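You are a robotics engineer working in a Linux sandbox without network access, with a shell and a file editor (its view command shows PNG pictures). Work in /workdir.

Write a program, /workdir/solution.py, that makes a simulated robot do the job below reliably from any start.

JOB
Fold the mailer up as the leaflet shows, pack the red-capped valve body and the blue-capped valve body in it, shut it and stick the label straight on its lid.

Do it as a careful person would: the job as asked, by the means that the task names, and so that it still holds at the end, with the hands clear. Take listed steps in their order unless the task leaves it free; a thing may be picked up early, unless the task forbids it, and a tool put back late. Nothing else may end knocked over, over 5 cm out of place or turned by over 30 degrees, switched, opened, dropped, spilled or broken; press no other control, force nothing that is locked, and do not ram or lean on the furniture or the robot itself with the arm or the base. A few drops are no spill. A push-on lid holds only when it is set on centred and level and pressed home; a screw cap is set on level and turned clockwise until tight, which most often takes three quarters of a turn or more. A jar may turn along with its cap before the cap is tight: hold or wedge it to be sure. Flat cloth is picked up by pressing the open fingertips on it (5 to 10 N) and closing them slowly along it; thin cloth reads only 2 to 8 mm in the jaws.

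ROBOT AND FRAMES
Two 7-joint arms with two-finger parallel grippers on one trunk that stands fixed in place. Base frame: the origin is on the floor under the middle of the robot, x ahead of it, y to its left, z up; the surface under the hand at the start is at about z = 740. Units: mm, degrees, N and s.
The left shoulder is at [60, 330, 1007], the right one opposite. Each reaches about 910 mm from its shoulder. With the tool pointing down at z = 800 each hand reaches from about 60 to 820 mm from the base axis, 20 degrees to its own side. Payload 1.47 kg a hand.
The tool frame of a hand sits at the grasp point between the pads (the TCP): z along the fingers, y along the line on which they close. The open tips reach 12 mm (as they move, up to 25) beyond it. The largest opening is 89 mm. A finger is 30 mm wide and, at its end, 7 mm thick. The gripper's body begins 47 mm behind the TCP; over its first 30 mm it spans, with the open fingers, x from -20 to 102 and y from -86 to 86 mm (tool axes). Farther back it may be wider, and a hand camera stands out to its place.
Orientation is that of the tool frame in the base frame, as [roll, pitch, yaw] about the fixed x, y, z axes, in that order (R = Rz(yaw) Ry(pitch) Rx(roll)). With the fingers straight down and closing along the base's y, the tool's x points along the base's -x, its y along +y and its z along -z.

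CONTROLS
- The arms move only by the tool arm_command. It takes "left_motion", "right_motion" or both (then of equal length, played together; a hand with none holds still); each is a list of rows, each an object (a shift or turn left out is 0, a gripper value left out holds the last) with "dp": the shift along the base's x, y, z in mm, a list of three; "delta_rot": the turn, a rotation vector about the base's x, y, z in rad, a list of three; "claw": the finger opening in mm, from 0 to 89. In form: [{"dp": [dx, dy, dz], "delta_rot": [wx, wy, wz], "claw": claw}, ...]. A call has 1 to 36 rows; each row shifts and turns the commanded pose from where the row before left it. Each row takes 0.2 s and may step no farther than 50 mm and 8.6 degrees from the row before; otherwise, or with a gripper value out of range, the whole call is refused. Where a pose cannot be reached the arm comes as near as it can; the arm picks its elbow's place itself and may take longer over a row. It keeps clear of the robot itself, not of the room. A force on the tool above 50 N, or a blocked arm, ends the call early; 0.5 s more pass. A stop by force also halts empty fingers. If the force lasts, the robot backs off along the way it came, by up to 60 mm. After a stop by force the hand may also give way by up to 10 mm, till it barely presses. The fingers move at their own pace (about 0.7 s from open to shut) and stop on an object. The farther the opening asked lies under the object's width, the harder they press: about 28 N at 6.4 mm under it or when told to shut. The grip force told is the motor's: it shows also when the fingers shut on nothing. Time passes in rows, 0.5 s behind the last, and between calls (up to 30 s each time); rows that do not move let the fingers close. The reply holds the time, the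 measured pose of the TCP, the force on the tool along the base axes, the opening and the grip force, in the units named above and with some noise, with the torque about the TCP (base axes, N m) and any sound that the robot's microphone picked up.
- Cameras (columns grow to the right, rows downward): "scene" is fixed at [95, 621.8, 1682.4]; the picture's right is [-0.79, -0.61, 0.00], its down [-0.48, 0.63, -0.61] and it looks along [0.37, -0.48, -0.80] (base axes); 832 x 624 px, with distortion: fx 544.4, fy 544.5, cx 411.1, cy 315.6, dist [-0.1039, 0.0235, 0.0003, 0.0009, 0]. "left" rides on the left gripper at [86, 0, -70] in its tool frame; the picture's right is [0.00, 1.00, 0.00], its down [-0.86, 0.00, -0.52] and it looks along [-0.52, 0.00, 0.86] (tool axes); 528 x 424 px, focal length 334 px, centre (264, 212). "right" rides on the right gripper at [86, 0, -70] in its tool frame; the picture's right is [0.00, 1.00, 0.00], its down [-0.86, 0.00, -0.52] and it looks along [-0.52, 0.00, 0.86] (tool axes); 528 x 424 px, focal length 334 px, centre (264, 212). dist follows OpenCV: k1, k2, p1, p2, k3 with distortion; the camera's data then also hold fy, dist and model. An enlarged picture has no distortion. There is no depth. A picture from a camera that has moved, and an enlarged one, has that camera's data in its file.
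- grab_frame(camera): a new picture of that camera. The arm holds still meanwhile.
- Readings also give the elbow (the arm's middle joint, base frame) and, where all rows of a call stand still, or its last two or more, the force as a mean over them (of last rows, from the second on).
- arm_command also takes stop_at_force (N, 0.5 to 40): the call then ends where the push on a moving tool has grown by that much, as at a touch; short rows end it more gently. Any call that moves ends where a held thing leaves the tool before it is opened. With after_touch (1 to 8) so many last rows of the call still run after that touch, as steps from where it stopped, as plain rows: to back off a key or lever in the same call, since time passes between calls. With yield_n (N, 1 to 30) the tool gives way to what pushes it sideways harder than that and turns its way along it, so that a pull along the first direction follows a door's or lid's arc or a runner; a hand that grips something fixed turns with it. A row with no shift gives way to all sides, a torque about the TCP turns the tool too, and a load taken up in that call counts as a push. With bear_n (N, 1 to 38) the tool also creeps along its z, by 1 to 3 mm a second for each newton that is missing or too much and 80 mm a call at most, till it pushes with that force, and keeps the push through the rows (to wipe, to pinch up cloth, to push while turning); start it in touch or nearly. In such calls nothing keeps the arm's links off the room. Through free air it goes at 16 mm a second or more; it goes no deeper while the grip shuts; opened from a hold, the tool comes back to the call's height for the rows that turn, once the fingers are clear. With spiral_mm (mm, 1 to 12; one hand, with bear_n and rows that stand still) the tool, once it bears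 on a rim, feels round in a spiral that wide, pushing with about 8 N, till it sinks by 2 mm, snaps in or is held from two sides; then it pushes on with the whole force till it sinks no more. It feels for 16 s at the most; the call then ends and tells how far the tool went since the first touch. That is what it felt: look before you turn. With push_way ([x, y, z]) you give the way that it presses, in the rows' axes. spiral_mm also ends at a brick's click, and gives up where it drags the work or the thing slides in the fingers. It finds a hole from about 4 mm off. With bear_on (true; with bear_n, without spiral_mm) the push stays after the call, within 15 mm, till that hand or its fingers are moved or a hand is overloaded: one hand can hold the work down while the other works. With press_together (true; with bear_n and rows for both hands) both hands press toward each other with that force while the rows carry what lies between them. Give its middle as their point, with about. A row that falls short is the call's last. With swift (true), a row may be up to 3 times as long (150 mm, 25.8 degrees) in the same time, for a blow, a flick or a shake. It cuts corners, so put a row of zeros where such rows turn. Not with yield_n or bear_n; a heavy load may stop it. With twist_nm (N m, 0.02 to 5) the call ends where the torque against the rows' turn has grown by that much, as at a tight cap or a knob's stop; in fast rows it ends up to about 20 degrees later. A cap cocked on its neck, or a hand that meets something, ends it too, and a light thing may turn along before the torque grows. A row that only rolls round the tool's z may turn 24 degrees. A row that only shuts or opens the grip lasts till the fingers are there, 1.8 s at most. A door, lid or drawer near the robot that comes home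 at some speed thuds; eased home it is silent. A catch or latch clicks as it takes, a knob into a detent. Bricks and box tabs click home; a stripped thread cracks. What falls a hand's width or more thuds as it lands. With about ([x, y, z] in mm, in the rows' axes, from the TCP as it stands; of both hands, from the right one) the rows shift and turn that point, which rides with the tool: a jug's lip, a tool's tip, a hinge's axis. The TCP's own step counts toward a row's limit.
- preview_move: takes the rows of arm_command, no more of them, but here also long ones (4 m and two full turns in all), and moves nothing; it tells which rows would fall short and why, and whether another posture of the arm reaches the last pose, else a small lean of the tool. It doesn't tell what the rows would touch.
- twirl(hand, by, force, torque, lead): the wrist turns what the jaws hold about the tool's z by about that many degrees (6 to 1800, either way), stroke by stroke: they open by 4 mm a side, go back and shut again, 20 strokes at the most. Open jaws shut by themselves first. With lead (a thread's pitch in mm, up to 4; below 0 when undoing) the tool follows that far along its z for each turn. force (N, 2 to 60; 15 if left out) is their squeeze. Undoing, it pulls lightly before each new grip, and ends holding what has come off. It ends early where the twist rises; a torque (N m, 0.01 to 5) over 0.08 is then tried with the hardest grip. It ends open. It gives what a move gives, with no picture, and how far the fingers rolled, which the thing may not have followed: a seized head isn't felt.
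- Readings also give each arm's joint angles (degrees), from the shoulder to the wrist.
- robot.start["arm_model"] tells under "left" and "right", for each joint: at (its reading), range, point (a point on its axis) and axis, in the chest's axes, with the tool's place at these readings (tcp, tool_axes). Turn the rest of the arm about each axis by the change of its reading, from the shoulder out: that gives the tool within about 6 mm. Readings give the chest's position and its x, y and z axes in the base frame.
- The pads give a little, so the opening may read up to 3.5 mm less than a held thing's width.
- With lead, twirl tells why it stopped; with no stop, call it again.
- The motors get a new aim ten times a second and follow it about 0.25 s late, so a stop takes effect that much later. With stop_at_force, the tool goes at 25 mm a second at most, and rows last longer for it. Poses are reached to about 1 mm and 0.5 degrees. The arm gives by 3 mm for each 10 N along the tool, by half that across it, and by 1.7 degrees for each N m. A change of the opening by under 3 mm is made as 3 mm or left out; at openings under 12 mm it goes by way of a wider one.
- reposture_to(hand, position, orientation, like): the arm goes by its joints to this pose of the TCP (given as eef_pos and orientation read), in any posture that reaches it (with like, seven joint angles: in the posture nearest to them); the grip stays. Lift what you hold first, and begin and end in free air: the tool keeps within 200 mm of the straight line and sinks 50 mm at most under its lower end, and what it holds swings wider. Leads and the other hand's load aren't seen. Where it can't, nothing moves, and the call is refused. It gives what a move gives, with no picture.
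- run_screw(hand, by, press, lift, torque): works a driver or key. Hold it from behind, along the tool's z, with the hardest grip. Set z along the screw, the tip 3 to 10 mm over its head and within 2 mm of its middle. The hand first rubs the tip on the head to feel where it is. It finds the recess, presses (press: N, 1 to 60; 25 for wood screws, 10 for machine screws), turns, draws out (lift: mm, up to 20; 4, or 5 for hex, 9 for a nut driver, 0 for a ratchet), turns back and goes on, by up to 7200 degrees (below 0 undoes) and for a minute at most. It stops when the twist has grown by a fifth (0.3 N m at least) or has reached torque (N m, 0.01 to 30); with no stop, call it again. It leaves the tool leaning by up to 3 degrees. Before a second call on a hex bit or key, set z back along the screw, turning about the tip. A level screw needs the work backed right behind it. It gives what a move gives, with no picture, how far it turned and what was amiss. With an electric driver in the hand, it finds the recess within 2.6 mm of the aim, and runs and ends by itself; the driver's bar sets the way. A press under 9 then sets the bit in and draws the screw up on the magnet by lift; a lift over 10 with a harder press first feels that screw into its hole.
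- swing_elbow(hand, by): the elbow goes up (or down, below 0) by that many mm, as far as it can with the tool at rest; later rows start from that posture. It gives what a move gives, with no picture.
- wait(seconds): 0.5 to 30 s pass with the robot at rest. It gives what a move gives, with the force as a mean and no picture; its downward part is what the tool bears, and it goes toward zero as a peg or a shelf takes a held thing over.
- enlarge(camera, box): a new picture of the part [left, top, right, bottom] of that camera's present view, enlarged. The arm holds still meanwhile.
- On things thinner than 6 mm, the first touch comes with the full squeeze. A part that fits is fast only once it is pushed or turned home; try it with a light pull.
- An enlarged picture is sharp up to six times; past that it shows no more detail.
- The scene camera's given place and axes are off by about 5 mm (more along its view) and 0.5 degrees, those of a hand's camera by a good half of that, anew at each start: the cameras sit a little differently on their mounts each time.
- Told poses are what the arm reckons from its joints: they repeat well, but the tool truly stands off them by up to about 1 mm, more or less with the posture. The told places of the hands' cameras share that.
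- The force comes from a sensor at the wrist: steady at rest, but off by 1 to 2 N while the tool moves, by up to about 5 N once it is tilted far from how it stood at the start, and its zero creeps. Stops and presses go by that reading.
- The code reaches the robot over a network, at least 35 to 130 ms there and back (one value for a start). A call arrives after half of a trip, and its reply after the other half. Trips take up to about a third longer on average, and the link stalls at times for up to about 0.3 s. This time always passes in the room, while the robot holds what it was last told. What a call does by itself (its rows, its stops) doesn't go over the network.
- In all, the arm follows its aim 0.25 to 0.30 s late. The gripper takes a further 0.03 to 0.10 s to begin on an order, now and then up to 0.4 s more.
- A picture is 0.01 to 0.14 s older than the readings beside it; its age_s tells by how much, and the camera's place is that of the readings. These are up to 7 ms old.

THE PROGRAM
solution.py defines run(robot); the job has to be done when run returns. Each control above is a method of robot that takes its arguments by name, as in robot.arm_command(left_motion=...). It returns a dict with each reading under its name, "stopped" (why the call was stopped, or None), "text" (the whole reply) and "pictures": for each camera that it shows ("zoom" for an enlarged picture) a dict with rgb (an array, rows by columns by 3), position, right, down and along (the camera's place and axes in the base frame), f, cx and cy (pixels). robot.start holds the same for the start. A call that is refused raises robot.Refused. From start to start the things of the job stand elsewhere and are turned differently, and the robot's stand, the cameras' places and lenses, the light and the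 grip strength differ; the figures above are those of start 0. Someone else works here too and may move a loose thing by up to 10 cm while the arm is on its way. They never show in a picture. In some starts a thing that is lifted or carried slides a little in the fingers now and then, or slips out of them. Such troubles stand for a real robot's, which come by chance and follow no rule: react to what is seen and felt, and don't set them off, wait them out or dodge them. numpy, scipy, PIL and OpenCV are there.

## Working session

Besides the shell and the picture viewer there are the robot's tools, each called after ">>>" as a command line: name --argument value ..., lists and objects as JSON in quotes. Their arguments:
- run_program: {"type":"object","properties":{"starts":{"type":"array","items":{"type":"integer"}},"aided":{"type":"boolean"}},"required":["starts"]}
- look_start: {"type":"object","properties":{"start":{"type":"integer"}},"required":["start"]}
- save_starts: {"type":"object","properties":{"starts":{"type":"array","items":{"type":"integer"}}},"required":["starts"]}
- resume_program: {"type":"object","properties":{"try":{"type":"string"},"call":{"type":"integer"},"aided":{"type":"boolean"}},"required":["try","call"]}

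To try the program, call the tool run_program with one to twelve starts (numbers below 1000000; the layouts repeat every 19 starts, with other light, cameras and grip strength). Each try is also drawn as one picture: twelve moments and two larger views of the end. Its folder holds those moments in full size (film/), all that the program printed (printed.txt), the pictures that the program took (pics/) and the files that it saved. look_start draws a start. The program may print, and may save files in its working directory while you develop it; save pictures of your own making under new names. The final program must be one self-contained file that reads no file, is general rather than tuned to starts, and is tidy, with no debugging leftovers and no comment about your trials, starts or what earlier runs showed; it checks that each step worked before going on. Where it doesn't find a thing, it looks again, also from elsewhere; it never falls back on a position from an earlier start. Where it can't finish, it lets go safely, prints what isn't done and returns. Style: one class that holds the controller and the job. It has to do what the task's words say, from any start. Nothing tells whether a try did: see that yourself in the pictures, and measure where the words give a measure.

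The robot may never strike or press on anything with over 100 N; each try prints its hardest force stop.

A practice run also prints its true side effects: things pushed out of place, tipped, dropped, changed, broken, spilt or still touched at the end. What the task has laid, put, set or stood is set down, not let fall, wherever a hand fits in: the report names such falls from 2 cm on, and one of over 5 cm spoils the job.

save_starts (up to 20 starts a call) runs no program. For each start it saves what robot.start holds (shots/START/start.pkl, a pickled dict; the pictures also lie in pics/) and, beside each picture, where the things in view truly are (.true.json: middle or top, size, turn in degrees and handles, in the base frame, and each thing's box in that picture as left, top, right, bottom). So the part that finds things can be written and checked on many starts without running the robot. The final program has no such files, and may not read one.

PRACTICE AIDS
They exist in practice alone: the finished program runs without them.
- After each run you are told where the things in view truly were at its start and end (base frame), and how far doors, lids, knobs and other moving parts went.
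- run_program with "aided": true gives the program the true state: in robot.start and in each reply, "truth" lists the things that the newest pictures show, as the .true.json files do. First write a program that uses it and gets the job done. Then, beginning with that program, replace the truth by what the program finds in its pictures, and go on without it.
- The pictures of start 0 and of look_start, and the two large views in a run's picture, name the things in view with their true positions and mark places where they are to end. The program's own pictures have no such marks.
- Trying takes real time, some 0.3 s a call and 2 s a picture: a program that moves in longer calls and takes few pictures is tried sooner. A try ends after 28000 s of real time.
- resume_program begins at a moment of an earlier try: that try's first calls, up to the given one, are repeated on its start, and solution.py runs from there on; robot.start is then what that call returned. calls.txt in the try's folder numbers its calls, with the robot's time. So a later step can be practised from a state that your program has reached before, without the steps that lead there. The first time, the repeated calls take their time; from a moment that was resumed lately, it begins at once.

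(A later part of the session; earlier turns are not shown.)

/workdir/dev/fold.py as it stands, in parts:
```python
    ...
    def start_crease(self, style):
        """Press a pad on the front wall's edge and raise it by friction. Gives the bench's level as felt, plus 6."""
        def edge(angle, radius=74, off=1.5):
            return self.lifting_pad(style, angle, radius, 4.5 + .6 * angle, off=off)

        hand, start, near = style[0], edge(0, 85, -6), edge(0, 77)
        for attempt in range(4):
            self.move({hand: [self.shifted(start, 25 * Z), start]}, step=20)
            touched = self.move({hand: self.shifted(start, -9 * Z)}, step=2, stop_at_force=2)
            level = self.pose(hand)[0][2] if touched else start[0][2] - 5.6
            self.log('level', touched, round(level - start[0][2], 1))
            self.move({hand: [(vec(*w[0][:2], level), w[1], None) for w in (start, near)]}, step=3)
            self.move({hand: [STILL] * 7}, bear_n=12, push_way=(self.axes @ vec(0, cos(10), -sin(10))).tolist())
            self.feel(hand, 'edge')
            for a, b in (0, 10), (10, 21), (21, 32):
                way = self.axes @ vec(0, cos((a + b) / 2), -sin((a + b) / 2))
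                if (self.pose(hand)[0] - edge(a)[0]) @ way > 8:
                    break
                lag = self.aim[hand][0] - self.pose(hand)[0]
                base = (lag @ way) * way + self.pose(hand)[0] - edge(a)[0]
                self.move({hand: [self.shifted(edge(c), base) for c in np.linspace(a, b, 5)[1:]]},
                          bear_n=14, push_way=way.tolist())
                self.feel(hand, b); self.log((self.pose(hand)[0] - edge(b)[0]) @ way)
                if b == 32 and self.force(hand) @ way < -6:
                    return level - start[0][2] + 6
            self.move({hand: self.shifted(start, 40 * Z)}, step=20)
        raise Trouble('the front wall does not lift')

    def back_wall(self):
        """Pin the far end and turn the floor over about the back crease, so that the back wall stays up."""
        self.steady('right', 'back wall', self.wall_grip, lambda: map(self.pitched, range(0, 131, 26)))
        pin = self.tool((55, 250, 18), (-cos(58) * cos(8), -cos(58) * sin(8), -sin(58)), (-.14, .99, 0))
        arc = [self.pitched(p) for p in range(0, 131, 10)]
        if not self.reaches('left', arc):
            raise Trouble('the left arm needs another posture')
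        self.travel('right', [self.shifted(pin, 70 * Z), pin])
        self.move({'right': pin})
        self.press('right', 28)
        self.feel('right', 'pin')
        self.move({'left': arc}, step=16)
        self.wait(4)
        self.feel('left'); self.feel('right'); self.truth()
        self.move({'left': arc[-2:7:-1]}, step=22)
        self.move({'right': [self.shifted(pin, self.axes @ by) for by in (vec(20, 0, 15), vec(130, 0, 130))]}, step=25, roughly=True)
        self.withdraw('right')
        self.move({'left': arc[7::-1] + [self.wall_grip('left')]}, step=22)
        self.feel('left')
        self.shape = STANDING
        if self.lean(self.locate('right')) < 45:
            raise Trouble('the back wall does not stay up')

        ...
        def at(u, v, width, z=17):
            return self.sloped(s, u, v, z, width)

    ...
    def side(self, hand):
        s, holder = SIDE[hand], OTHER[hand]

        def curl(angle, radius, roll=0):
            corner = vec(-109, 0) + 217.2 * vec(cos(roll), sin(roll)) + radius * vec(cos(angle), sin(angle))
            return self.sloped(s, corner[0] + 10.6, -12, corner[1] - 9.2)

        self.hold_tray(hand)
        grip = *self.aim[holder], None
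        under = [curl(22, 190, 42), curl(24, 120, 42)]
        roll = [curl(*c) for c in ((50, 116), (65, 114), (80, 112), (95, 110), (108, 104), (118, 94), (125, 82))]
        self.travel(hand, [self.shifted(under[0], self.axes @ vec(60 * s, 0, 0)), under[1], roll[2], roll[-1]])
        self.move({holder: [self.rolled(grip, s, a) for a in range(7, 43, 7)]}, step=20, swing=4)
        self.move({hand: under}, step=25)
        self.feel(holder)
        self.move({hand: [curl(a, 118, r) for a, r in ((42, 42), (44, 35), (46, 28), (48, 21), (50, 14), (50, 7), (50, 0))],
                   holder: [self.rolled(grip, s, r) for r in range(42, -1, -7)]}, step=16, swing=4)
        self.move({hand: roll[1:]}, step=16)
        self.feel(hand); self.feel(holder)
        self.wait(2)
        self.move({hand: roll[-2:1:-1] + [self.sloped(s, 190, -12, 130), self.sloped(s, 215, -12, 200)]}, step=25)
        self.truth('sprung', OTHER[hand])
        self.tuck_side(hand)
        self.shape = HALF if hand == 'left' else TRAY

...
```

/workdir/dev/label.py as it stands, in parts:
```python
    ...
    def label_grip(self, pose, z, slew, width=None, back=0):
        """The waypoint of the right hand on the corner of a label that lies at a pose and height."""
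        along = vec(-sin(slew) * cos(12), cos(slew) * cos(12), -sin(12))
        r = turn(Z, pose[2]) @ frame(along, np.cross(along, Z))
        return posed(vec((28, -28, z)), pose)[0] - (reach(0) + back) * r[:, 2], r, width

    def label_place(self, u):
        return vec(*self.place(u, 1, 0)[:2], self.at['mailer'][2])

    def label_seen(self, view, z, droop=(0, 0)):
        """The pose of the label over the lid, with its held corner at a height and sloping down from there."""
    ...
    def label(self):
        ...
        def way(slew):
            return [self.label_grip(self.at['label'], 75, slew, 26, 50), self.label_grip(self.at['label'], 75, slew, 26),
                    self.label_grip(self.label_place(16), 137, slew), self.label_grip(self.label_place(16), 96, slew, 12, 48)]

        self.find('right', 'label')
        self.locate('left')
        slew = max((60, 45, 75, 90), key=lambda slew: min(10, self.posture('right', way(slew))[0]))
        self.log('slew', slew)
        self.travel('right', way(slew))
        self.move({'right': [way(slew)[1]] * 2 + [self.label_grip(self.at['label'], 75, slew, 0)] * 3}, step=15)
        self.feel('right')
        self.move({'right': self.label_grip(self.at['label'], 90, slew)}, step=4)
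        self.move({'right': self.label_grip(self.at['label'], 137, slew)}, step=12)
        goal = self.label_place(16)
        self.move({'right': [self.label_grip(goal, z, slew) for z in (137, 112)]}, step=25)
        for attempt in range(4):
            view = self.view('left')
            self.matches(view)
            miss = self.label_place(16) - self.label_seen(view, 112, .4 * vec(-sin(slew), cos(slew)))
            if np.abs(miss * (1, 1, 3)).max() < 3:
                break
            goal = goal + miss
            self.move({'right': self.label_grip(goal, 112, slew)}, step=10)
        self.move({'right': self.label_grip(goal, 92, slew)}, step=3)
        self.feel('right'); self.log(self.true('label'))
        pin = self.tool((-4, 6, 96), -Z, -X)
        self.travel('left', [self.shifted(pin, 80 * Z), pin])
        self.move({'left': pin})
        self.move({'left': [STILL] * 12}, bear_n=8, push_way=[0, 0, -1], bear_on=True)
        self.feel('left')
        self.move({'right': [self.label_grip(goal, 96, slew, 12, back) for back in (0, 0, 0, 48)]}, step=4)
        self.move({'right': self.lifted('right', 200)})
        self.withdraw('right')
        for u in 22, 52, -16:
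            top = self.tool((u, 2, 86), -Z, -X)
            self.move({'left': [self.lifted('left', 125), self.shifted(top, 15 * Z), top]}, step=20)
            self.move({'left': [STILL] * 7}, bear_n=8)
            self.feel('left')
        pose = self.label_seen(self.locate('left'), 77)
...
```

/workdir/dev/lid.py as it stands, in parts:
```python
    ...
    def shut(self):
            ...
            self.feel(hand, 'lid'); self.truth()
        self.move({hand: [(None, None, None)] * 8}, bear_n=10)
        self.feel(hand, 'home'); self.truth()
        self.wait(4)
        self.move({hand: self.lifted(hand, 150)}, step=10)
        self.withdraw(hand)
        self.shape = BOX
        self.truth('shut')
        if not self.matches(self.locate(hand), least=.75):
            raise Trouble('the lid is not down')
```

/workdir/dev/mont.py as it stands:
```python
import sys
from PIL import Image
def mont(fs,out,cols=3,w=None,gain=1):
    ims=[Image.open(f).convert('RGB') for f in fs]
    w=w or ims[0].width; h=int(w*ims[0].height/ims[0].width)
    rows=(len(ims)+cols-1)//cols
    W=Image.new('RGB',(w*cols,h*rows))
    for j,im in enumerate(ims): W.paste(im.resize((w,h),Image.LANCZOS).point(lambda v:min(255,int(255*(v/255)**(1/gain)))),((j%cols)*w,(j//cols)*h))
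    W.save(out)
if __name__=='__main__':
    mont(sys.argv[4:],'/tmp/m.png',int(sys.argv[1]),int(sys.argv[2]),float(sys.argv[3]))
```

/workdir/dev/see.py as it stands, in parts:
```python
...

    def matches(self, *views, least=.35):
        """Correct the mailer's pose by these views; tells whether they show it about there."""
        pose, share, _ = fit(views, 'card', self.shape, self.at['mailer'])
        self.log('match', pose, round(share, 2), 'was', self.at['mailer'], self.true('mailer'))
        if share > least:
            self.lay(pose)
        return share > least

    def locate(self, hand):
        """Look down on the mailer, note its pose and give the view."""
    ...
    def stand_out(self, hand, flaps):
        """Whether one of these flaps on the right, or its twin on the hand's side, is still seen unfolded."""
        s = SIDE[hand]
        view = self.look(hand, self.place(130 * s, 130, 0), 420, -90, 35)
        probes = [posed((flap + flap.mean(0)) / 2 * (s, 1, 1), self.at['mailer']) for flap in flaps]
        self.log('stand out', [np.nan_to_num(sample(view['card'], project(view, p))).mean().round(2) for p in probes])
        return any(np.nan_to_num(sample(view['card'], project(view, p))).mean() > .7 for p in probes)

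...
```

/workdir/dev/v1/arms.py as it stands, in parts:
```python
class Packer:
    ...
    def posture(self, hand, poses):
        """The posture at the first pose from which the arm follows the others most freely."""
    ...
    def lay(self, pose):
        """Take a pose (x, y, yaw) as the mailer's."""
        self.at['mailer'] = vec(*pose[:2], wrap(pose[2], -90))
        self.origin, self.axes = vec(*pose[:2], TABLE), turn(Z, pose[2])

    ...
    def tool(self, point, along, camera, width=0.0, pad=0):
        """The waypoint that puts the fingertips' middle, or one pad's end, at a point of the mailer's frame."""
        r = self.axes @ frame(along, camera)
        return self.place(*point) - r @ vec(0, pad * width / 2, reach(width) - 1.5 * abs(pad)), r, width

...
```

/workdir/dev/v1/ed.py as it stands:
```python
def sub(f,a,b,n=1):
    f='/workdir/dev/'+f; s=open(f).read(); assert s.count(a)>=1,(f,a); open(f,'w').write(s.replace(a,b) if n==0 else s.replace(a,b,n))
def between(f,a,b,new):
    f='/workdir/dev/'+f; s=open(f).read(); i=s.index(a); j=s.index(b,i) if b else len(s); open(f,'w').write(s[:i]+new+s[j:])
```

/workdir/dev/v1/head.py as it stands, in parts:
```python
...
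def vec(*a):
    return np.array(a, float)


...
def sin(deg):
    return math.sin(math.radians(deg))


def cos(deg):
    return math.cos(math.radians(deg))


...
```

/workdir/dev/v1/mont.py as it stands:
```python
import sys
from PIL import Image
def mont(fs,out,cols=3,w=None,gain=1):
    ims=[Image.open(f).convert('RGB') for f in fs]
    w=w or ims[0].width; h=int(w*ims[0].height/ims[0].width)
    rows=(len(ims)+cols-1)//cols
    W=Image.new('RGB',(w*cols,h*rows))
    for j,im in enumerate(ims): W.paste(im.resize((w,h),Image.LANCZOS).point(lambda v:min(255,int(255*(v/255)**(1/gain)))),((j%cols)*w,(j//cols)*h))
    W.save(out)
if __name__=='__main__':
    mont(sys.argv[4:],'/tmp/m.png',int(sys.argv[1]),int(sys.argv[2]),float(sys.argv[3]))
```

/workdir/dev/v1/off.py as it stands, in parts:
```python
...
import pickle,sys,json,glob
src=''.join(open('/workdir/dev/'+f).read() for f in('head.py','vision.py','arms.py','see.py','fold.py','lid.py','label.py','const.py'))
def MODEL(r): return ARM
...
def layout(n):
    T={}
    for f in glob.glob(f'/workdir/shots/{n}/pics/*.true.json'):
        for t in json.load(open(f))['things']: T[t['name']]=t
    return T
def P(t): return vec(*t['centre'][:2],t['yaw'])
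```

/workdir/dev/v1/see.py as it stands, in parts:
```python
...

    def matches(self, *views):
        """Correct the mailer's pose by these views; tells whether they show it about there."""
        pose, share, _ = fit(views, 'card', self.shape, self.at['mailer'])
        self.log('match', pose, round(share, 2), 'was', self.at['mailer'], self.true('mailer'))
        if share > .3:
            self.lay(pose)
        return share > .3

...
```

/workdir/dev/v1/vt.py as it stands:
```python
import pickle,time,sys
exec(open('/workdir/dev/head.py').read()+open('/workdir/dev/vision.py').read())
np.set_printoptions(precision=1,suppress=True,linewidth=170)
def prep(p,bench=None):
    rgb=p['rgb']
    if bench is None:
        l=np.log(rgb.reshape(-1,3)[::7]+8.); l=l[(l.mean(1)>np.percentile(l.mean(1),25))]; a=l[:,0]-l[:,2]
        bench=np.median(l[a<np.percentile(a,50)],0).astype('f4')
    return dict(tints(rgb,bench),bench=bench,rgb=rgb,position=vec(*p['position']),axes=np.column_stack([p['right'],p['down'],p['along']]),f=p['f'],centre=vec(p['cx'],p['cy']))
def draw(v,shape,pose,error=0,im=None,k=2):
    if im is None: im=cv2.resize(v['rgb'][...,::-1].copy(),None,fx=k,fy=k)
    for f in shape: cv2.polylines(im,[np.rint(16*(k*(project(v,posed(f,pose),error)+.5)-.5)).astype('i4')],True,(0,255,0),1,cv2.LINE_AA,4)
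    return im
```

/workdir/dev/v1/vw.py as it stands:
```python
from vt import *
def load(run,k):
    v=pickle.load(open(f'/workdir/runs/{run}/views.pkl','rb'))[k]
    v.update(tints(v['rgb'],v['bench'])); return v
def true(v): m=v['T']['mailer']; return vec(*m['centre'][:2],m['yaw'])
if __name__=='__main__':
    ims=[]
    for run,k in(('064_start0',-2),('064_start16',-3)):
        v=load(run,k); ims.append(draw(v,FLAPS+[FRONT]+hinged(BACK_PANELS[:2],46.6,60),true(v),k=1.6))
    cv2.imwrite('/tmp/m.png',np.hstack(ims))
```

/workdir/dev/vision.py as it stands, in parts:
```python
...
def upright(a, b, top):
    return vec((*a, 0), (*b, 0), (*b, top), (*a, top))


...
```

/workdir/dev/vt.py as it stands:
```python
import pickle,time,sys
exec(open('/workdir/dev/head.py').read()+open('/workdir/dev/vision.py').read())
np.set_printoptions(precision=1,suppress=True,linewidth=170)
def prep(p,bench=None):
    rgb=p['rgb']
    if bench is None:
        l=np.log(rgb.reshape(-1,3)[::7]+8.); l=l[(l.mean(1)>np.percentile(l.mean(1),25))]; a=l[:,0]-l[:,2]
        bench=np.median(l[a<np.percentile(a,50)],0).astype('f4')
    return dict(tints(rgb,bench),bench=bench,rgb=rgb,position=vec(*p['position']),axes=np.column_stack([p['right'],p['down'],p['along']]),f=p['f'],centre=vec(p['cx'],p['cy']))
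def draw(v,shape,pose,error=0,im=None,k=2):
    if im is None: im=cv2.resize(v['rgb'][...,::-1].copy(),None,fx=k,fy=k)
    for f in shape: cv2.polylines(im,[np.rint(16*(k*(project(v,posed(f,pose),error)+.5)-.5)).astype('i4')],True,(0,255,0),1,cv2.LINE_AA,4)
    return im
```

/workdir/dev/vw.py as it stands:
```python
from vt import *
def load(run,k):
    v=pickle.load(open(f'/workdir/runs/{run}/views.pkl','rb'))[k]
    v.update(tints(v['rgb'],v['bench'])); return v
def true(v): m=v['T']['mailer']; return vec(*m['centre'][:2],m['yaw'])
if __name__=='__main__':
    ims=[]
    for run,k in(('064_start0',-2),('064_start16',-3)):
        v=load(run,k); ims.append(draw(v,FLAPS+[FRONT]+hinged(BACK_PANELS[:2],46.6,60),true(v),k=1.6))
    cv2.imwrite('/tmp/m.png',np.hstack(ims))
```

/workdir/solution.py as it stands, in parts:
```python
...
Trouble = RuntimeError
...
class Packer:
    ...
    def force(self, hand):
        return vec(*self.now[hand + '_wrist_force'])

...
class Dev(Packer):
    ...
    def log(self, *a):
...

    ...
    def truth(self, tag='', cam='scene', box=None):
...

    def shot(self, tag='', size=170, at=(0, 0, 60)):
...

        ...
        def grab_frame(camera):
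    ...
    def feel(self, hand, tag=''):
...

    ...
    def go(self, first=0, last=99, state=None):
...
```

```bash
cd /workdir; dev/ps 3 12 13; dev/ps 4 5 5; dev/ps 5 12 13; N=40 dev/pp 'stand out|RETRY|travel' 110
```

```text
580 #### 12 shutting the lid
584 place label [460. 120. -88.] room 63.0
589 match [460. 120.1 -88.3] 0.57 was [460. 120. -88.] true [459. 119. -88.]
589 grip off [1.4 -0.6 0. ]
596 match [459.8 119.9 -88.4] 0.64 was [460. 120.1 -88.3] true [459. 119. -88.]
604 r [-0.4 32.2 172.2] F [0.1 -1. 3. ] w 47.1
605 lid r [-0.4 29.4 155.6] F [-0.3 -0.9 6.4] w 30.0
607 lid r [-0.9 9.3 147.3] F [1. -1. 6.4] w 27.3
608 lid r [-1.5 -11. 124.8] F [1.2 -3.2 5. ] w 37.2
610 in r [-1.1 -24.2 104.3] F [0.5 -2.7 5.1] w 38.1
613 lid r [-0.7 -43.3 101.3] F [0.8 -0.3 4.9] w 62.1
614 lid r [-0.9 -48.6 79.9] F [-0.4 -0.9 3.4] w 61.5
616 home r [-0.9 -45.8 73.6] F [0.2 1.2 7.9] w 62.7
630 match [458.6 118.2 -88.2] 0.88 was [459.8 119.9 -88.4] true [459. 119. -88.]
630 match [458.6 118.2 -88.2] 0.88 was [458.6 118.2 -88.2] true [459. 119. -88.]
630 end 459,119,741/-88/0 bw=91 fw=89 liw=96 llw=92 lwt=83 l=92 riw=97 rlw=91 rwt=82 tf=88
632 #### 13 sticking the label on
635 spot label [440.9 -242.9 -108. ] 1.0 true [441. -243. -108.]
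641 match [458. 119.6 -88.2] 0.88 was [458.6 118.2 -88.2] true [459. 119. -88.]
641 slew 75
649 r [377.4 -64.1 78.2] F [1. -3.3 12.2] w 0.3
656 match [458. 118.9 -88.2] 0.69 was [458. 119.6 -88.2] true [459. 119. -88.]
656 label [460. 97. -87.4] 0.69 true [460. 99. -87.]
657 match [458.3 122.6 -89.1] 0.68 was [458. 118.9 -88.2] true [459. 119. -88.]
657 label [459. 102. -88.1] 0.67 true [459. 104. -87.]
658 match [458.8 127.3 -90. ] 0.68 was [458.3 122.6 -89.1] true [459. 119. -88.]
658 label [458.8 107.2 -88.7] 0.67 true [459. 110. -88.]
659 match [459.8 131.6 -90.8] 0.68 was [458.8 127.3 -90. ] true [459. 119. -88.]
659 label [461.2 111.1 -90.5] 0.69 true [461. 114. -90.]
663 stopped in row 7 (right hand): the force on the tool passed its limit at 50 N (the readings are from after the stop); the
663 TROUBLE sticking the label on RuntimeError('a hand meets something')
663 461,133,741/-91/0 bw=91 fw=89 liw=96 llw=92 lwt=83 l=91 riw=95 rlw=91 rwt=84 tf=88
255 #### 5 rolling the left side over
258 place sides [430.1 14. -96.4] room 42.0
261 match [430.5 14.6 -96.3] 0.45 was [430.1 14. -96.4] true [431. 16. -96.]
261 grip off [-0.9 -0. 0. ]
270 r [102.3 -46.6 68.1] F [-0.3 0.5 2.4] w 3.1
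277 stopped in row 12 (left hand): the force on the tool passed its limit at 59 N (the readings are from after the stop); the
277 TROUBLE rolling the left side over RuntimeError('a hand meets something')
277 434,8,742/-97/0 bw=59 fw=89 lfe=92 liw=2 lwt=92 rbe=76 rfe=87 row=18
564 #### 12 shutting the lid
568 place label [460. 120. -88.] room 151.0
572 match [459. 119.6 -88.5] 0.56 was [460. 120. -88.] true [458. 116. -88.]
572 grip off [3.8 0.3 0. ]
581 match [459.4 119.7 -88.6] 0.68 was [459. 119.6 -88.5] true [459. 116. -88.]
587 r [-0.7 33. 172.8] F [1.5 -1.6 2.8] w 47.2
588 lid r [-1.1 29.8 154.4] F [0.9 -1.5 3.8] w 29.9
590 lid r [-1.3 8.7 146.3] F [-0. -0.3 3.7] w 30.2
592 lid r [-1.7 -11. 124.4] F [0.3 -0.7 4. ] w 38.2
594 in r [-1.6 -24.7 103.8] F [0.6 -1.5 3.5] w 38.2
596 lid r [-1.3 -43.9 101.1] F [1.5 0.4 3.4] w 61.9
597 lid r [-1.2 -48.4 80. ] F [0.5 -1.3 2.3] w 61.9
600 home r [-1.3 -44.5 73.5] F [1.5 2.1 8.7] w 63.4
613 match [457.2 118.7 -88.5] 0.71 was [459.4 119.7 -88.6] true [458. 116. -88.]
613 match [457.2 118.7 -88.5] 0.71 was [457.2 118.7 -88.5] true [458. 116. -88.]
613 TROUBLE shutting the lid RuntimeError('the lid is not down')
613 458,116,741/-88/0 bw=91 liw=97 llw=92 lwt=83 l=92 riw=97 rlw=92 rwt=82
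== 067_start2
216 stand out [np.float32(0.0), np.float32(0.07)]
267 stand out [np.float32(0.0), np.float32(0.0)]
524 stand out [np.float32(0.0)]
579 stand out [np.float32(0.0)]
== 067_start3
209 stand out [np.float32(0.0), np.float32(0.0)]
259 stand out [np.float32(0.0), np.float32(0.0)]
521 stand out [np.float32(0.0)]
579 stand out [np.float32(0.0)]
== 067_start4
204 stand out [np.float32(0.0), np.float32(0.0)]
253 stand out [np.float32(0.0), np.float32(0.0)]
== 067_start5
121 travel left 1 [21.4 -60.6 -4.3 154.4 23. 68.2 -78.7]
202 stand out [np.float32(0.0), np.float32(0.1)]
250 stand out [np.float32(0.0), np.float32(0.0)]
507 stand out [np.float32(0.0)]
563 stand out [np.float32(0.0)]
```

```bash
cd /workdir && cat > /tmp/t.py <<'E'
from vw import *
ims=[]
for run,k in (('067_start3',-4),('067_start3',-1),('067_start5',-1)):
    v=load(run,k); im=draw(v,v['shape'],true(v),k=1); im=cv2.convertScaleAbs(im,alpha=1.3); ims.append(im)
row=[]
for run,k in (('067_start3',-4),('067_start3',-1),('067_start5',-1)):
    v=load(run,k); row.append(cv2.cvtColor((v['card']*255).astype('u1'),cv2.COLOR_GRAY2BGR))
cv2.imwrite('/tmp/m.png',np.vstack([np.hstack(ims),np.hstack(row)]))
E
dev/g /tmp/t.py; ls runs/067_start4 runs/067_start4/film; tail -5 runs/067_start4/calls.txt | cut -c1-300
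```

```text
runs/067_start4:
calls.txt
film
film.png
log.txt
pics
printed.txt
solution.py
state0.pkl
state1.pkl
state2.pkl
state3.pkl
state4.pkl
state5.pkl
views.pkl

runs/067_start4/film:
00_0s.png
01_22s.png
02_43s.png
03_60s.png
04_78s.png
05_97s.png
06_118s.png
07_140s.png
08_168s.png
09_199s.png
10_242s.png
11_277s.png
165 268.3 s arm_command
166 270.1 s arm_command
167 273.8 s arm_command
168 276.8 s arm_command
169 276.9 s enlarge
```

View /tmp/m.png

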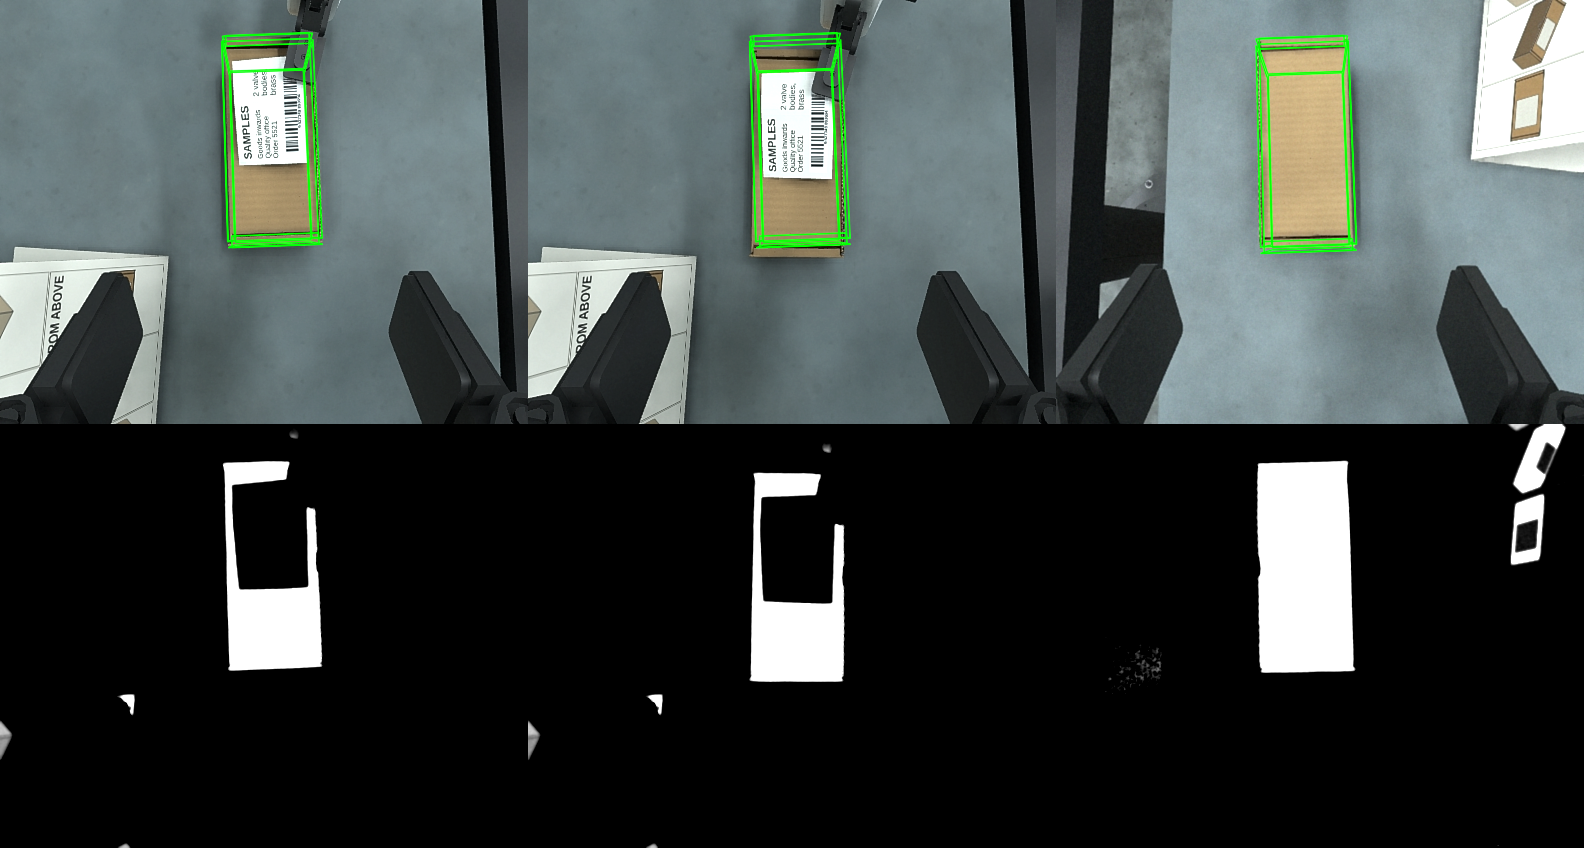

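```bash
cd /workdir && python3 dev/mont.py 2 800 1.2 runs/067_start4/film/11_277s.png $(ls runs/067_start4/pics/*zoom*.png | tail -1); dev/ps 2 13 13; dev/ps 0 13 13 066; grep -A4 '#### 5' runs/067_start[235]/log.txt | cut -c1-130| grep -E 'match'; grep -E ' l \[-6.* w 0' runs/06[67]_start*/log.txt | cut -c1-120
```

```text
627 #### 13 sticking the label on
633 spot label [439.9 -473.7 -66.2] 1.0 true [440. -474. -66.]
637 match [459.1 -12.6 -87.9] 0.87 was [458.9 -13. -87.9] true [459. -13. -88.]
637 slew 60
645 r [495.7 -51.8 78.6] F [-0.6 -3.4 9.4] w 0.8
652 match [459.1 -12.8 -87.9] 0.81 was [459.1 -12.6 -87.9] true [459. -13. -88.]
652 label [459.6 -33.4 -87.1] 0.69 true [459. -31. -86.]
653 match [459.2 -12.7 -87.9] 0.81 was [459.1 -12.8 -87.9] true [459. -13. -88.]
653 label [460.3 -28.1 -87.6] 0.69 true [460. -26. -87.]
656 r [38.3 -26.4 91.8] F [-0.1 -1. -0.1] w 0.4
656 true [460. -26. -87.]
666 l [-3.6 7. 80.9] F [-1.5 -0. 7.5] w 0.0
678 l [20.9 1.4 76.7] F [-2.7 -1.7 7.7] w 0.0
681 l [52. 1.5 76.6] F [-2.6 -1.8 8.6] w 0.0
685 l [-16.8 1.6 76.7] F [-2.7 -2.4 8.7] w 0.0
694 match [459.7 -13. -87.8] 0.89 was [459.2 -12.7 -87.9] true [460. -14. -88.]
694 label [460.6 -26.6 -87.2] 1.0 true [460. -27. -87.]
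694 label off [13.6 0.4 0. ] 0.506162150237202
696 end 460,-14,741/-88/0 bw=91 fw=90 liw=96 llw=92 lwt=84 l=92 riw=96 rwt=83 tf=88
594 #### 13 sticking the label on
598 spot label [448.9 -371.9 -93.1] 1.0 true [450. -371. -93.]
603 match [457.1 38.3 -89.5] 0.94 was [459.3 35.3 -88.7] true [459. 37. -89.]
603 slew 60
611 r [436.2 -41.5 78.2] F [-0.6 -1.4 8.1] w 0.9
618 match [457.3 38.6 -89.6] 0.87 was [457.1 38.3 -89.5] true [459. 37. -89.]
618 label [460. 25. -91.8] 0.63 true [459. 21. -88.]
619 match [457.4 38.7 -89.6] 0.85 was [457.3 38.6 -89.6] true [459. 37. -89.]
619 label [458.1 22.2 -89.2] 0.65 true [457. 18. -86.]
621 r [47.8 -27.2 92.1] F [-0. -0.2 -0.4] w 0.4
621 true [457. 18. -86.]
633 l [-3.5 6.9 78.9] F [-1.7 -1.1 7.8] w 0.0
644 l [21.7 1. 76.1] F [-2.4 -3. 8.5] w 0.0
648 l [51.4 1.6 75.9] F [-1.1 -1.8 7.6] w 0.0
652 l [-16.4 1.8 76.1] F [-0.4 -2. 7.4] w 0.0
660 match [457.5 38.2 -89.5] 0.96 was [457.4 38.7 -89.6] true [459. 37. -89.]
660 label [457.4 19. -87.8] 1.0 true [458. 17. -87.]
660 label off [19.2 -0.3 0. ] 1.6841122419524908
runs/067_start2/log.txt-276 match [431.3 -32.3 -89.6] 0.47 was [431.2 -31.9 -89.7] true [431. -32. -90.]
runs/067_start3/log.txt-264 match [430.9 159.3 -83.3] 0.47 was [430.9 159.6 -83.4] true [431. 159. -84.]
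runs/067_start5/log.txt-257 match [431.1 37.7 -96.3] 0.46 was [431.1 37.2 -96.4] true [431. 37. -96.]
runs/066_start0/log.txt:269 l [-67.6 -10.6 64.9] F [5.1 -2. 14.3] w 0.0
runs/066_start1/log.txt:280 l [-67.1 -10.2 64.5] F [3.5 -0. 11.3] w 0.0
runs/066_start3/log.txt:270 l [-68.2 -10.6 64.3] F [7.9 -1.2 14.8] w 0.0
runs/067_start2/log.txt:292 l [-67. -10.6 64.1] F [4.1 0.2 10.8] w 0.0
runs/067_start3/log.txt:280 l [-67.7 -10.3 65.5] F [6.9 -2.4 18.7] w 0.0
runs/067_start5/log.txt:273 l [-66.7 -11.4 63.5] F [7.5 -2.3 14.3] w 0.0
```

View /tmp/m.png

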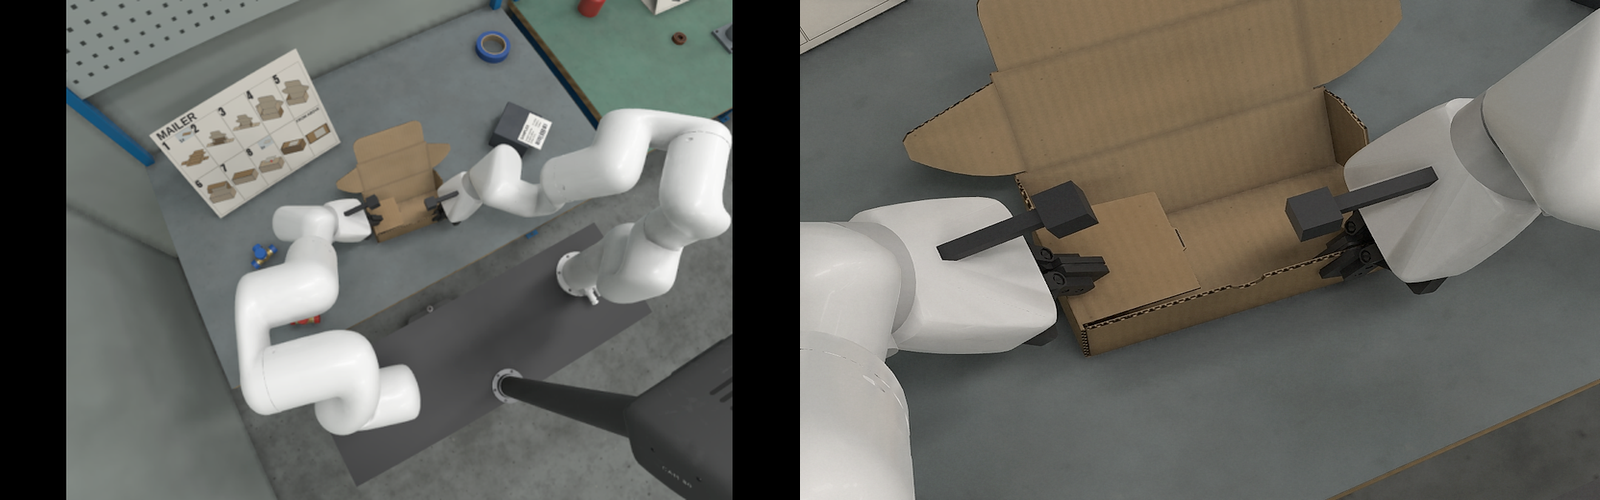

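```bash
cd /workdir && cat > dev/rs <<'E'
#!/bin/bash
# rs run start first last [extra.py]: builds solution.py to resume at a step, prints the call number
cd /workdir; d=runs/$1_start$2
t=$(awk -v k=$3 '$2=="####"&&$3==k{print $1; exit}' $d/log.txt)
awk -v t=$t '$4=="wait" && $2>t-0.6 && $2<t+0.6{print "resume at call", $1-1}' $d/calls.txt | tail -1
python3 - <<P
s=open('$d/state$3.pkl','rb').read()
x=open('dev/$5').read() if '$5' else ''
open('dev/e8.py','w').write('\n\nSTATE=%r\n%s\n\ndef run(robot):\n    b = Dev(robot); b.verbose = True; b.go($3, $4, STATE)\n'%(s,x))
P
dev/b e8.py
E
chmod +x dev/rs; cat > dev/x1.py <<'E'
_move=Dev.move
def move(self,paths,step=45,**k):
    if step==16 and list(paths)==['left'] and len(paths['left'])==6:
        w=paths['left']; _move(self,{'left':w[:3]},16)
        for a,b in zip(w[2:],w[3:]):
            for f in (1/3,2/3,1):
                _move(self,{'left':(a[0]+(b[0]-a[0])*f,b[1],0)},16); self.feel('left'); self.feel('right'); self.truth()
                if np.linalg.norm(self.force('left'))>22:
                    self.shot('',90,(-80,0,70)); self.robot.grab_frame(camera='left'); self.robot.grab_frame(camera='right'); raise Trouble('end')
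        raise Trouble('end')
    return _move(self,paths,step,**k)
Dev.move=move
E
dev/rs 067 4 5 6 x1.py
```

```text
resume at call 156
```

>>> resume_program --try "067_start4" --call 156 --aided true

```text
start 4: the program ran to its end; ended at 286 s after 34 calls; force stops 0; side effects: fo box front is still touched; fo box left roll is still touched; fo box left inner is still touched; picture: runs/068_start4/film.png
truly, at the start (base frame, mm): mailer middle [360.0, -16.0, 741.0], turned -103.0 degrees; red-capped valve body middle [320.0, 342.0, 767.0], turned 66.0 degrees; mailer inside top [364.0, -17.0, 743.0], turned -103.0 degrees; blue-capped valve body middle [525.0, 424.0, 767.0], turned 106.0 degrees; label middle [468.0, -425.0, 815.0], turned -55.0 degrees; mailer right back ear middle [413.0, -157.0, 741.0], turned to 0.0 degrees (shut 90.0, open 0.0); mailer right lid wing middle [494.0, -173.0, 741.0], turned to 0.0 degrees (shut 90.0, open 0.0); mailer left inner wall middle [409.0, 205.0, 741.0], turned to 0.0 degrees (shut 90.0, open 0.0); mailer back wall middle [442.0, -35.0, 741.0], turned to -0.0 degrees (shut 90.0, open 0.0); mailer right outer wall middle [328.0, -159.0, 741.0], turned to -0.0 degrees (shut 90.0, open 0.0); mailer lid middle [523.0, -53.0, 741.0], turned to -0.0 degrees (shut 90.0, open 0.0); mailer right wall top middle [320.0, -199.0, 741.0], turned to 0.0 degrees (shut 90.0, open 0.0); mailer left wall top middle [401.0, 166.0, 741.0], turned to 0.0 degrees (shut 90.0, open 0.0); mailer right inner wall middle [311.0, -238.0, 741.0], turned to 0.0 degrees (shut 90.0, open 0.0); mailer tuck flap middle [600.0, -70.0, 741.0], turned to -0.0 degrees (shut 90.0, open 0.0); mailer left outer wall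 middle [392.0, 126.0, 741.0], turned to -0.0 degrees (shut 90.0, open 0.0)
truly, at the end (base frame, mm): mailer middle [432.0, 15.0, 742.0], turned -97.0 degrees; red-capped valve body middle [314.0, 388.0, 767.0], turned 66.0 degrees; mailer inside top [436.0, 15.0, 743.0], turned -97.0 degrees; blue-capped valve body middle [525.0, 424.0, 767.0], turned 106.0 degrees; label middle [468.0, -425.0, 815.0], turned -55.0 degrees; mailer left wall top middle [444.0, 119.0, 816.0], turned to 100.0 degrees (shut 90.0, open 0.0); mailer left inner wall middle [440.0, 91.0, 789.0], turned to 36.4 degrees (shut 90.0, open 0.0); mailer right front ear middle [393.0, -87.0, 778.0], turned to 87.3 degrees (shut 90.0, open 0.0); mailer left outer wall middle [444.0, 123.0, 779.0], turned to 90.2 degrees (shut 90.0, open 0.0); mailer left front ear middle [418.0, 123.0, 778.0], turned to 89.7 degrees (shut 90.0, open 0.0); mailer left back ear middle [491.0, 114.0, 783.0], turned to 89.8 degrees (shut 90.0, open 0.0); mailer front wall middle [385.0, 21.0, 779.0], turned to 89.5 degrees (shut 90.0, open 0.0); mailer right outer wall middle [415.0, -128.0, 754.0], turned to 18.4 degrees (shut 90.0, open 0.0); mailer right back ear middle [467.0, -99.0, 783.0], turned to 76.2 degrees (shut 90.0, open 0.0); mailer back wall middle [497.0, 8.0, 774.0], turned to 58.6 degrees (shut 90.0, open 0.0); mailer left lid wing middle [553.0, 126.0, 842.0], turned to 0.1 degrees (shut 90.0, open 0.0)
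truly, parts that move: mailer right back ear turns from 90 (shut) to 0 (open) degrees: 0 at the start, 0 to 132.7 on the way, 76.2 at the end; mailer right lid wing turns from 90 (shut) to 0 (open) degrees: 0 at the start, 0 to 0.1 on the way, 0.1 at the end; mailer left inner wall turns from 90 (shut) to 0 (open) degrees: 0 at the start, -0.1 to 36.4 on the way, 36.4 at the end; mailer back wall turns from 90 (shut) to 0 (open) degrees: -0 at the start, -0 to 125.4 on the way, 58.6 at the end; mailer right outer wall turns from 90 (shut) to 0 (open) degrees: -0 at the start, -0.6 to 42.1 on the way, 18.4 at the end; mailer lid turns from 90 (shut) to 0 (open) degrees: -0 at the start, -0.1 to 0.2 on the way, -0.1 at the end; mailer right wall top turns from 90 (shut) to 0 (open) degrees: 0 at the start, -0.1 to 0.2 on the way, 0.2 at the end; mailer left wall top turns from 90 (shut) to 0 (open) degrees: 0 at the start, -0.1 to 100.9 on the way, 100 at the end
TROUBLE rolling the left side over end
```

```bash
cd /workdir && dev/ps 4 5 5
```

```text
255 #### 5 rolling the left side over
258 place sides [430.1 14. -96.4] room 42.0
261 match [430.3 14.5 -96.3] 0.45 was [430.1 14. -96.4] true [431. 16. -96.]
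261 grip off [-1.1 0.2 0. ]
270 r [101.9 -46.2 68. ] F [0. -0.2 2.5] w 3.1
277 l [-102.2 -12. 97.6] F [-2.6 0.7 1.3] w 0.0
277 r [59.4 -46.2 45.2] F [2.5 0.4 0.9] w 2.9
277 431,15,742/-96/0 fw=89 liw=13 lwt=21 rbe=76 rfe=87 row=19
278 l [-95.3 -11.5 93.5] F [-4.2 0. 1.5] w 0.0
278 r [59.9 -46.3 45.4] F [3.3 0.3 1.3] w 2.9
278 431,14,742/-96/0 fw=89 liw=11 lwt=34 rbe=76 rfe=87 row=19
279 l [-91. -9.8 92.4] F [-8.9 -1.3 6.9] w 0.0
279 r [62. -45.6 44.8] F [6.8 0.6 0.7] w 3.1
279 432,12,741/-97/0 fw=89 lbe=91 lfe=98 liw=2 low=91 lwt=45 rbe=76 rfe=87 row=18
280 l [-82.3 -11.1 87.2] F [-0.4 -0.2 5.1] w 0.0
280 r [60.8 -46.2 45.3] F [2.1 0.6 -0.6] w 2.9
280 432,15,742/-97/0 fw=89 lfe=93 liw=6 lwt=99 rbe=76 rfe=87 row=18
281 l [-78.2 -10.6 82.4] F [-0.6 -0.2 6.6] w 0.0
281 r [59.5 -46. 45. ] F [1.9 0.6 -0.4] w 2.9
281 432,15,742/-97/0 fw=89 lfe=93 liw=15 lwt=100 rbe=76 rfe=87 row=18
282 l [-72.9 -10.9 75.7] F [0.2 0.7 4.8] w 0.0
282 r [59.3 -46.2 45. ] F [1.4 0.6 -0.3] w 2.9
282 432,15,742/-97/0 fw=90 lfe=92 liw=25 lwt=100 rbe=76 rfe=87 row=18
283 l [-71.7 -11.4 70.1] F [0.8 0.5 4. ] w 0.0
283 r [59.1 -46.2 45. ] F [1.1 0.3 -0.4] w 2.9
283 432,15,742/-97/0 fw=90 lfe=91 liw=34 lwt=100 rbe=76 rfe=87 row=18
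284 l [-69.2 -10.6 67.1] F [1.9 0.3 8.2] w 0.0
284 r [59. -46.2 45. ] F [0.3 0.6 -0.2] w 2.9
284 432,15,742/-97/0 bw=59 fw=90 liw=34 lwt=101 rbe=76 rfe=87 row=18
285 l [-68.6 -10. 65.3] F [7.2 -1.8 21.5] w 0.0
285 r [58.9 -46.1 45.4] F [-0.2 0.9 2.1] w 2.9
285 432,15,742/-97/0 bw=59 fw=90 liw=36 lwt=100 rbe=76 rfe=87 row=18
285 432,15,742/-97/0 bw=59 fw=90 liw=36 lwt=100 rbe=76 rfe=87 row=18
285 TROUBLE rolling the left side over RuntimeError('end')
285 432,15,742/-97/0 bw=59 fw=90 liw=36 lwt=100 rbe=76 rfe=87 row=18
```

```bash
cd /workdir/dev && python3 - <<'E'
from ed import *
sub('fold.py',"((50, 116), (65, 114), (80, 112), (95, 110), (108, 104), (118, 94), (125, 82))","((50, 116), (65, 114), (80, 113), (95, 113), (106, 114), (114, 110), (122, 99), (130, 87))")
sub('lid.py',"""        if not self.matches(self.locate(hand), least=.75):
""","""        if self.stand_out(hand, [upright((-80, -48), (80, -48), 20) + 90 * Z]):
""")
sub('see.py',"def matches(self, *views, least=.35):","def matches(self, *views):")
sub('see.py',"""        if share > least:
            self.lay(pose)
        return share > least
""","""        if share > .35:
            self.lay(pose)
        return share > .35
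""")
sub('see.py',".mean().round(2) for p in probes])",".mean().round(2).item() for p in probes])")
between('label.py',"        self.move({'right': [self.label_grip(goal, z, slew) for z in (137, 112)]}","        pin = self.tool","""        for attempt in range(4):
            self.move({'right': self.label_grip(goal, 130, slew)}, step=20)
            view = self.view('left')
            self.matches(view)
            miss = self.label_place(16) - self.label_seen(view, 130, .4 * vec(-sin(slew), cos(slew)))
            if np.abs(miss * (1, 1, 3)).max() < 3:
                break
            goal = goal + miss
        self.move({'right': self.label_grip(goal, 112, slew)}, step=6)
        self.move({'right': self.label_grip(goal, 92, slew)}, step=2, stop_at_force=3)
        height = 96 + self.aim['right'][0][2] - self.label_grip(goal, 92, slew)[0][2]
        self.feel('right'); self.log(self.true('label'))
""")
sub('label.py',"pin = self.tool((-4, 6, 96), -Z, -X)","pin = self.tool((92 - height, 6, 98), -Z, -X)")
sub('label.py',"self.label_grip(goal, 96, slew, 12, back)","self.label_grip(goal, height, slew, 12, back)")
sub('label.py',"self.label_grip(self.label_place(16), 137, slew), self","self.label_grip(self.label_place(16), 130, slew), self")
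sub('label.py',"self.move({'right': self.label_grip(self.at['label'], 137, slew)}, step=12)","self.move({'right': self.label_grip(self.at['label'], 134, slew)}, step=12)")
E
cd ..; dev/rs 067 4 5 7; cat > /tmp/t.py <<'E'
from off import *
for n in range(19):
    T=layout(n); L=P(T['label']); b.lay(vec(480,40,-86)); s=[]
    for slew in (30,45,60,68,75,90):
        way=[b.label_grip(L,75,slew,26,50),b.label_grip(L,75,slew,26),b.label_grip(b.label_place(16),130,slew),b.label_grip(b.label_place(16),96,slew,12,48)]
        s.append(round(b.posture('right',way)[0]))
    print(n,L,s)
E
dev/g /tmp/t.py
```

```text
resume at call 156
0 [ 450. -371.  -93.] [-102, 13, 23, 23, 23, 23]
1 [ 636. -392.  -66.] [-138, 13, -2, -51, -190, -324]
2 [ 440. -474.  -66.] [-267, 13, 23, 13, 4, -46]
3 [ 441. -243. -108.] [-172, -94, 8, 15, 21, 24]
4 [ 468. -425.  -55.] [-241, 13, 15, 4, -10, -97]
5 [ 602. -321.  -58.] [-160, 13, 9, -10, -69, -249]
6 [ 610. -397.  -52.] [-150, -6, -611, -209, -275, -438]
7 [ 658. -431. -102.] [-97, 13, 23, 23, 23, 4]
8 [ 487. -457. -119.] [-95, 13, 23, 23, 23, 23]
9 [ 463. -449.  -80.] [-106, 13, 23, 23, 23, 8]
10 [ 641. -265.  -73.] [-113, 13, 23, 23, 12, -61]
11 [ 486. -442. -115.] [-98, 13, 23, 23, 23, 23]
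12 [ 435. -315.  -74.] [-109, 13, 23, 23, 23, 24]
13 [ 328. -341.  -68.] [-133, 13, 23, 23, 23, 23]
14 [ 601. -363. -101.] [-110, 13, 23, 23, 23, 23]
15 [ 525. -447.  -53.] [-223, 5, -21, -134, -205, -304]
16 [ 340. -405. -113.] [-105, 9, 20, 23, 23, 23]
17 [ 357. -398.  -69.] [-119, 13, 23, 23, 23, 23]
18 [ 651. -379.  -72.] [-126, 13, 11, -8, -65, -257]
```

>>> resume_program --try "067_start4" --call 156 --aided true

```text
start 4: the program ran to its end; ended at 368 s after 69 calls; force stops 0; side effects: fo box front is still touched; picture: runs/069_start4/film.png
truly, at the start (base frame, mm): mailer middle [360.0, -16.0, 741.0], turned -103.0 degrees; red-capped valve body middle [320.0, 342.0, 767.0], turned 66.0 degrees; mailer inside top [364.0, -17.0, 743.0], turned -103.0 degrees; blue-capped valve body middle [525.0, 424.0, 767.0], turned 106.0 degrees; label middle [468.0, -425.0, 815.0], turned -55.0 degrees; mailer right back ear middle [413.0, -157.0, 741.0], turned to 0.0 degrees (shut 90.0, open 0.0); mailer right lid wing middle [494.0, -173.0, 741.0], turned to 0.0 degrees (shut 90.0, open 0.0); mailer left inner wall middle [409.0, 205.0, 741.0], turned to 0.0 degrees (shut 90.0, open 0.0); mailer back wall middle [442.0, -35.0, 741.0], turned to -0.0 degrees (shut 90.0, open 0.0); mailer right outer wall middle [328.0, -159.0, 741.0], turned to -0.0 degrees (shut 90.0, open 0.0); mailer lid middle [523.0, -53.0, 741.0], turned to -0.0 degrees (shut 90.0, open 0.0); mailer right wall top middle [320.0, -199.0, 741.0], turned to 0.0 degrees (shut 90.0, open 0.0); mailer left wall top middle [401.0, 166.0, 741.0], turned to 0.0 degrees (shut 90.0, open 0.0); mailer right inner wall middle [311.0, -238.0, 741.0], turned to 0.0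 degrees (shut 90.0, open 0.0); mailer tuck flap middle [600.0, -70.0, 741.0], turned to -0.0 degrees (shut 90.0, open 0.0); mailer left outer wall middle [392.0, 126.0, 741.0], turned to -0.0 degrees (shut 90.0, open 0.0)
truly, at the end (base frame, mm): mailer middle [430.0, 16.0, 742.0], turned -96.0 degrees; red-capped valve body middle [314.0, 388.0, 767.0], turned 66.0 degrees; mailer inside top [434.0, 16.0, 743.0], turned -96.0 degrees; blue-capped valve body middle [525.0, 424.0, 767.0], turned 106.0 degrees; label middle [468.0, -425.0, 815.0], turned -55.0 degrees; mailer left front ear middle [415.0, 123.0, 778.0], turned to 89.4 degrees (shut 90.0, open 0.0); mailer right wall top middle [419.0, -88.0, 817.0], turned to 80.2 degrees (shut 90.0, open 0.0); mailer left inner wall middle [441.0, 117.0, 781.0], turned to 98.3 degrees (shut 90.0, open 0.0); mailer front wall middle [384.0, 21.0, 779.0], turned to 89.8 degrees (shut 90.0, open 0.0); mailer right inner wall middle [419.0, -85.0, 781.0], turned to 99.1 degrees (shut 90.0, open 0.0); mailer right outer wall middle [419.0, -92.0, 779.0], turned to 89.7 degrees (shut 90.0, open 0.0); mailer right back ear middle [466.0, -94.0, 783.0], turned to 89.2 degrees (shut 90.0, open 0.0); mailer left back ear middle [489.0, 116.0, 783.0], turned to 89.2 degrees (shut 90.0, open 0.0); mailer right lid wing middle [525.0, -119.0, 842.0], turned to 0.1 degrees (shut 90.0, open 0.0); mailer back wall middle [496.0, 9.0, 774.0], turned to 58.5 degrees (shut 90.0, open 0.0); mailer lid middle [539.0, 4.0, 844.0], turned to -0.1 degrees (shut 90.0, open 0.0)
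truly, parts that move: mailer right back ear turns from 90 (shut) to 0 (open) degrees: 0 at the start, 0 to 90 on the way, 89.2 at the end; mailer right lid wing turns from 90 (shut) to 0 (open) degrees: 0 at the start, 0 to 0.1 on the way, 0.1 at the end; mailer left inner wall turns from 90 (shut) to 0 (open) degrees: 0 at the start, -0.1 to 109.7 on the way, 98.3 at the end; mailer back wall turns from 90 (shut) to 0 (open) degrees: -0 at the start, -0 to 58.5 on the way, 58.5 at the end; mailer right outer wall turns from 90 (shut) to 0 (open) degrees: -0 at the start, -0 to 90.3 on the way, 89.7 at the end; mailer lid turns from 90 (shut) to 0 (open) degrees: -0 at the start, -0.1 to -0 on the way, -0.1 at the end; mailer right wall top turns from 90 (shut) to 0 (open) degrees: 0 at the start, 0 to 99.4 on the way, 80.2 at the end; mailer left wall top turns from 90 (shut) to 0 (open) degrees: 0 at the start, -0.1 to 100.9 on the way, 80.7 at the end
```

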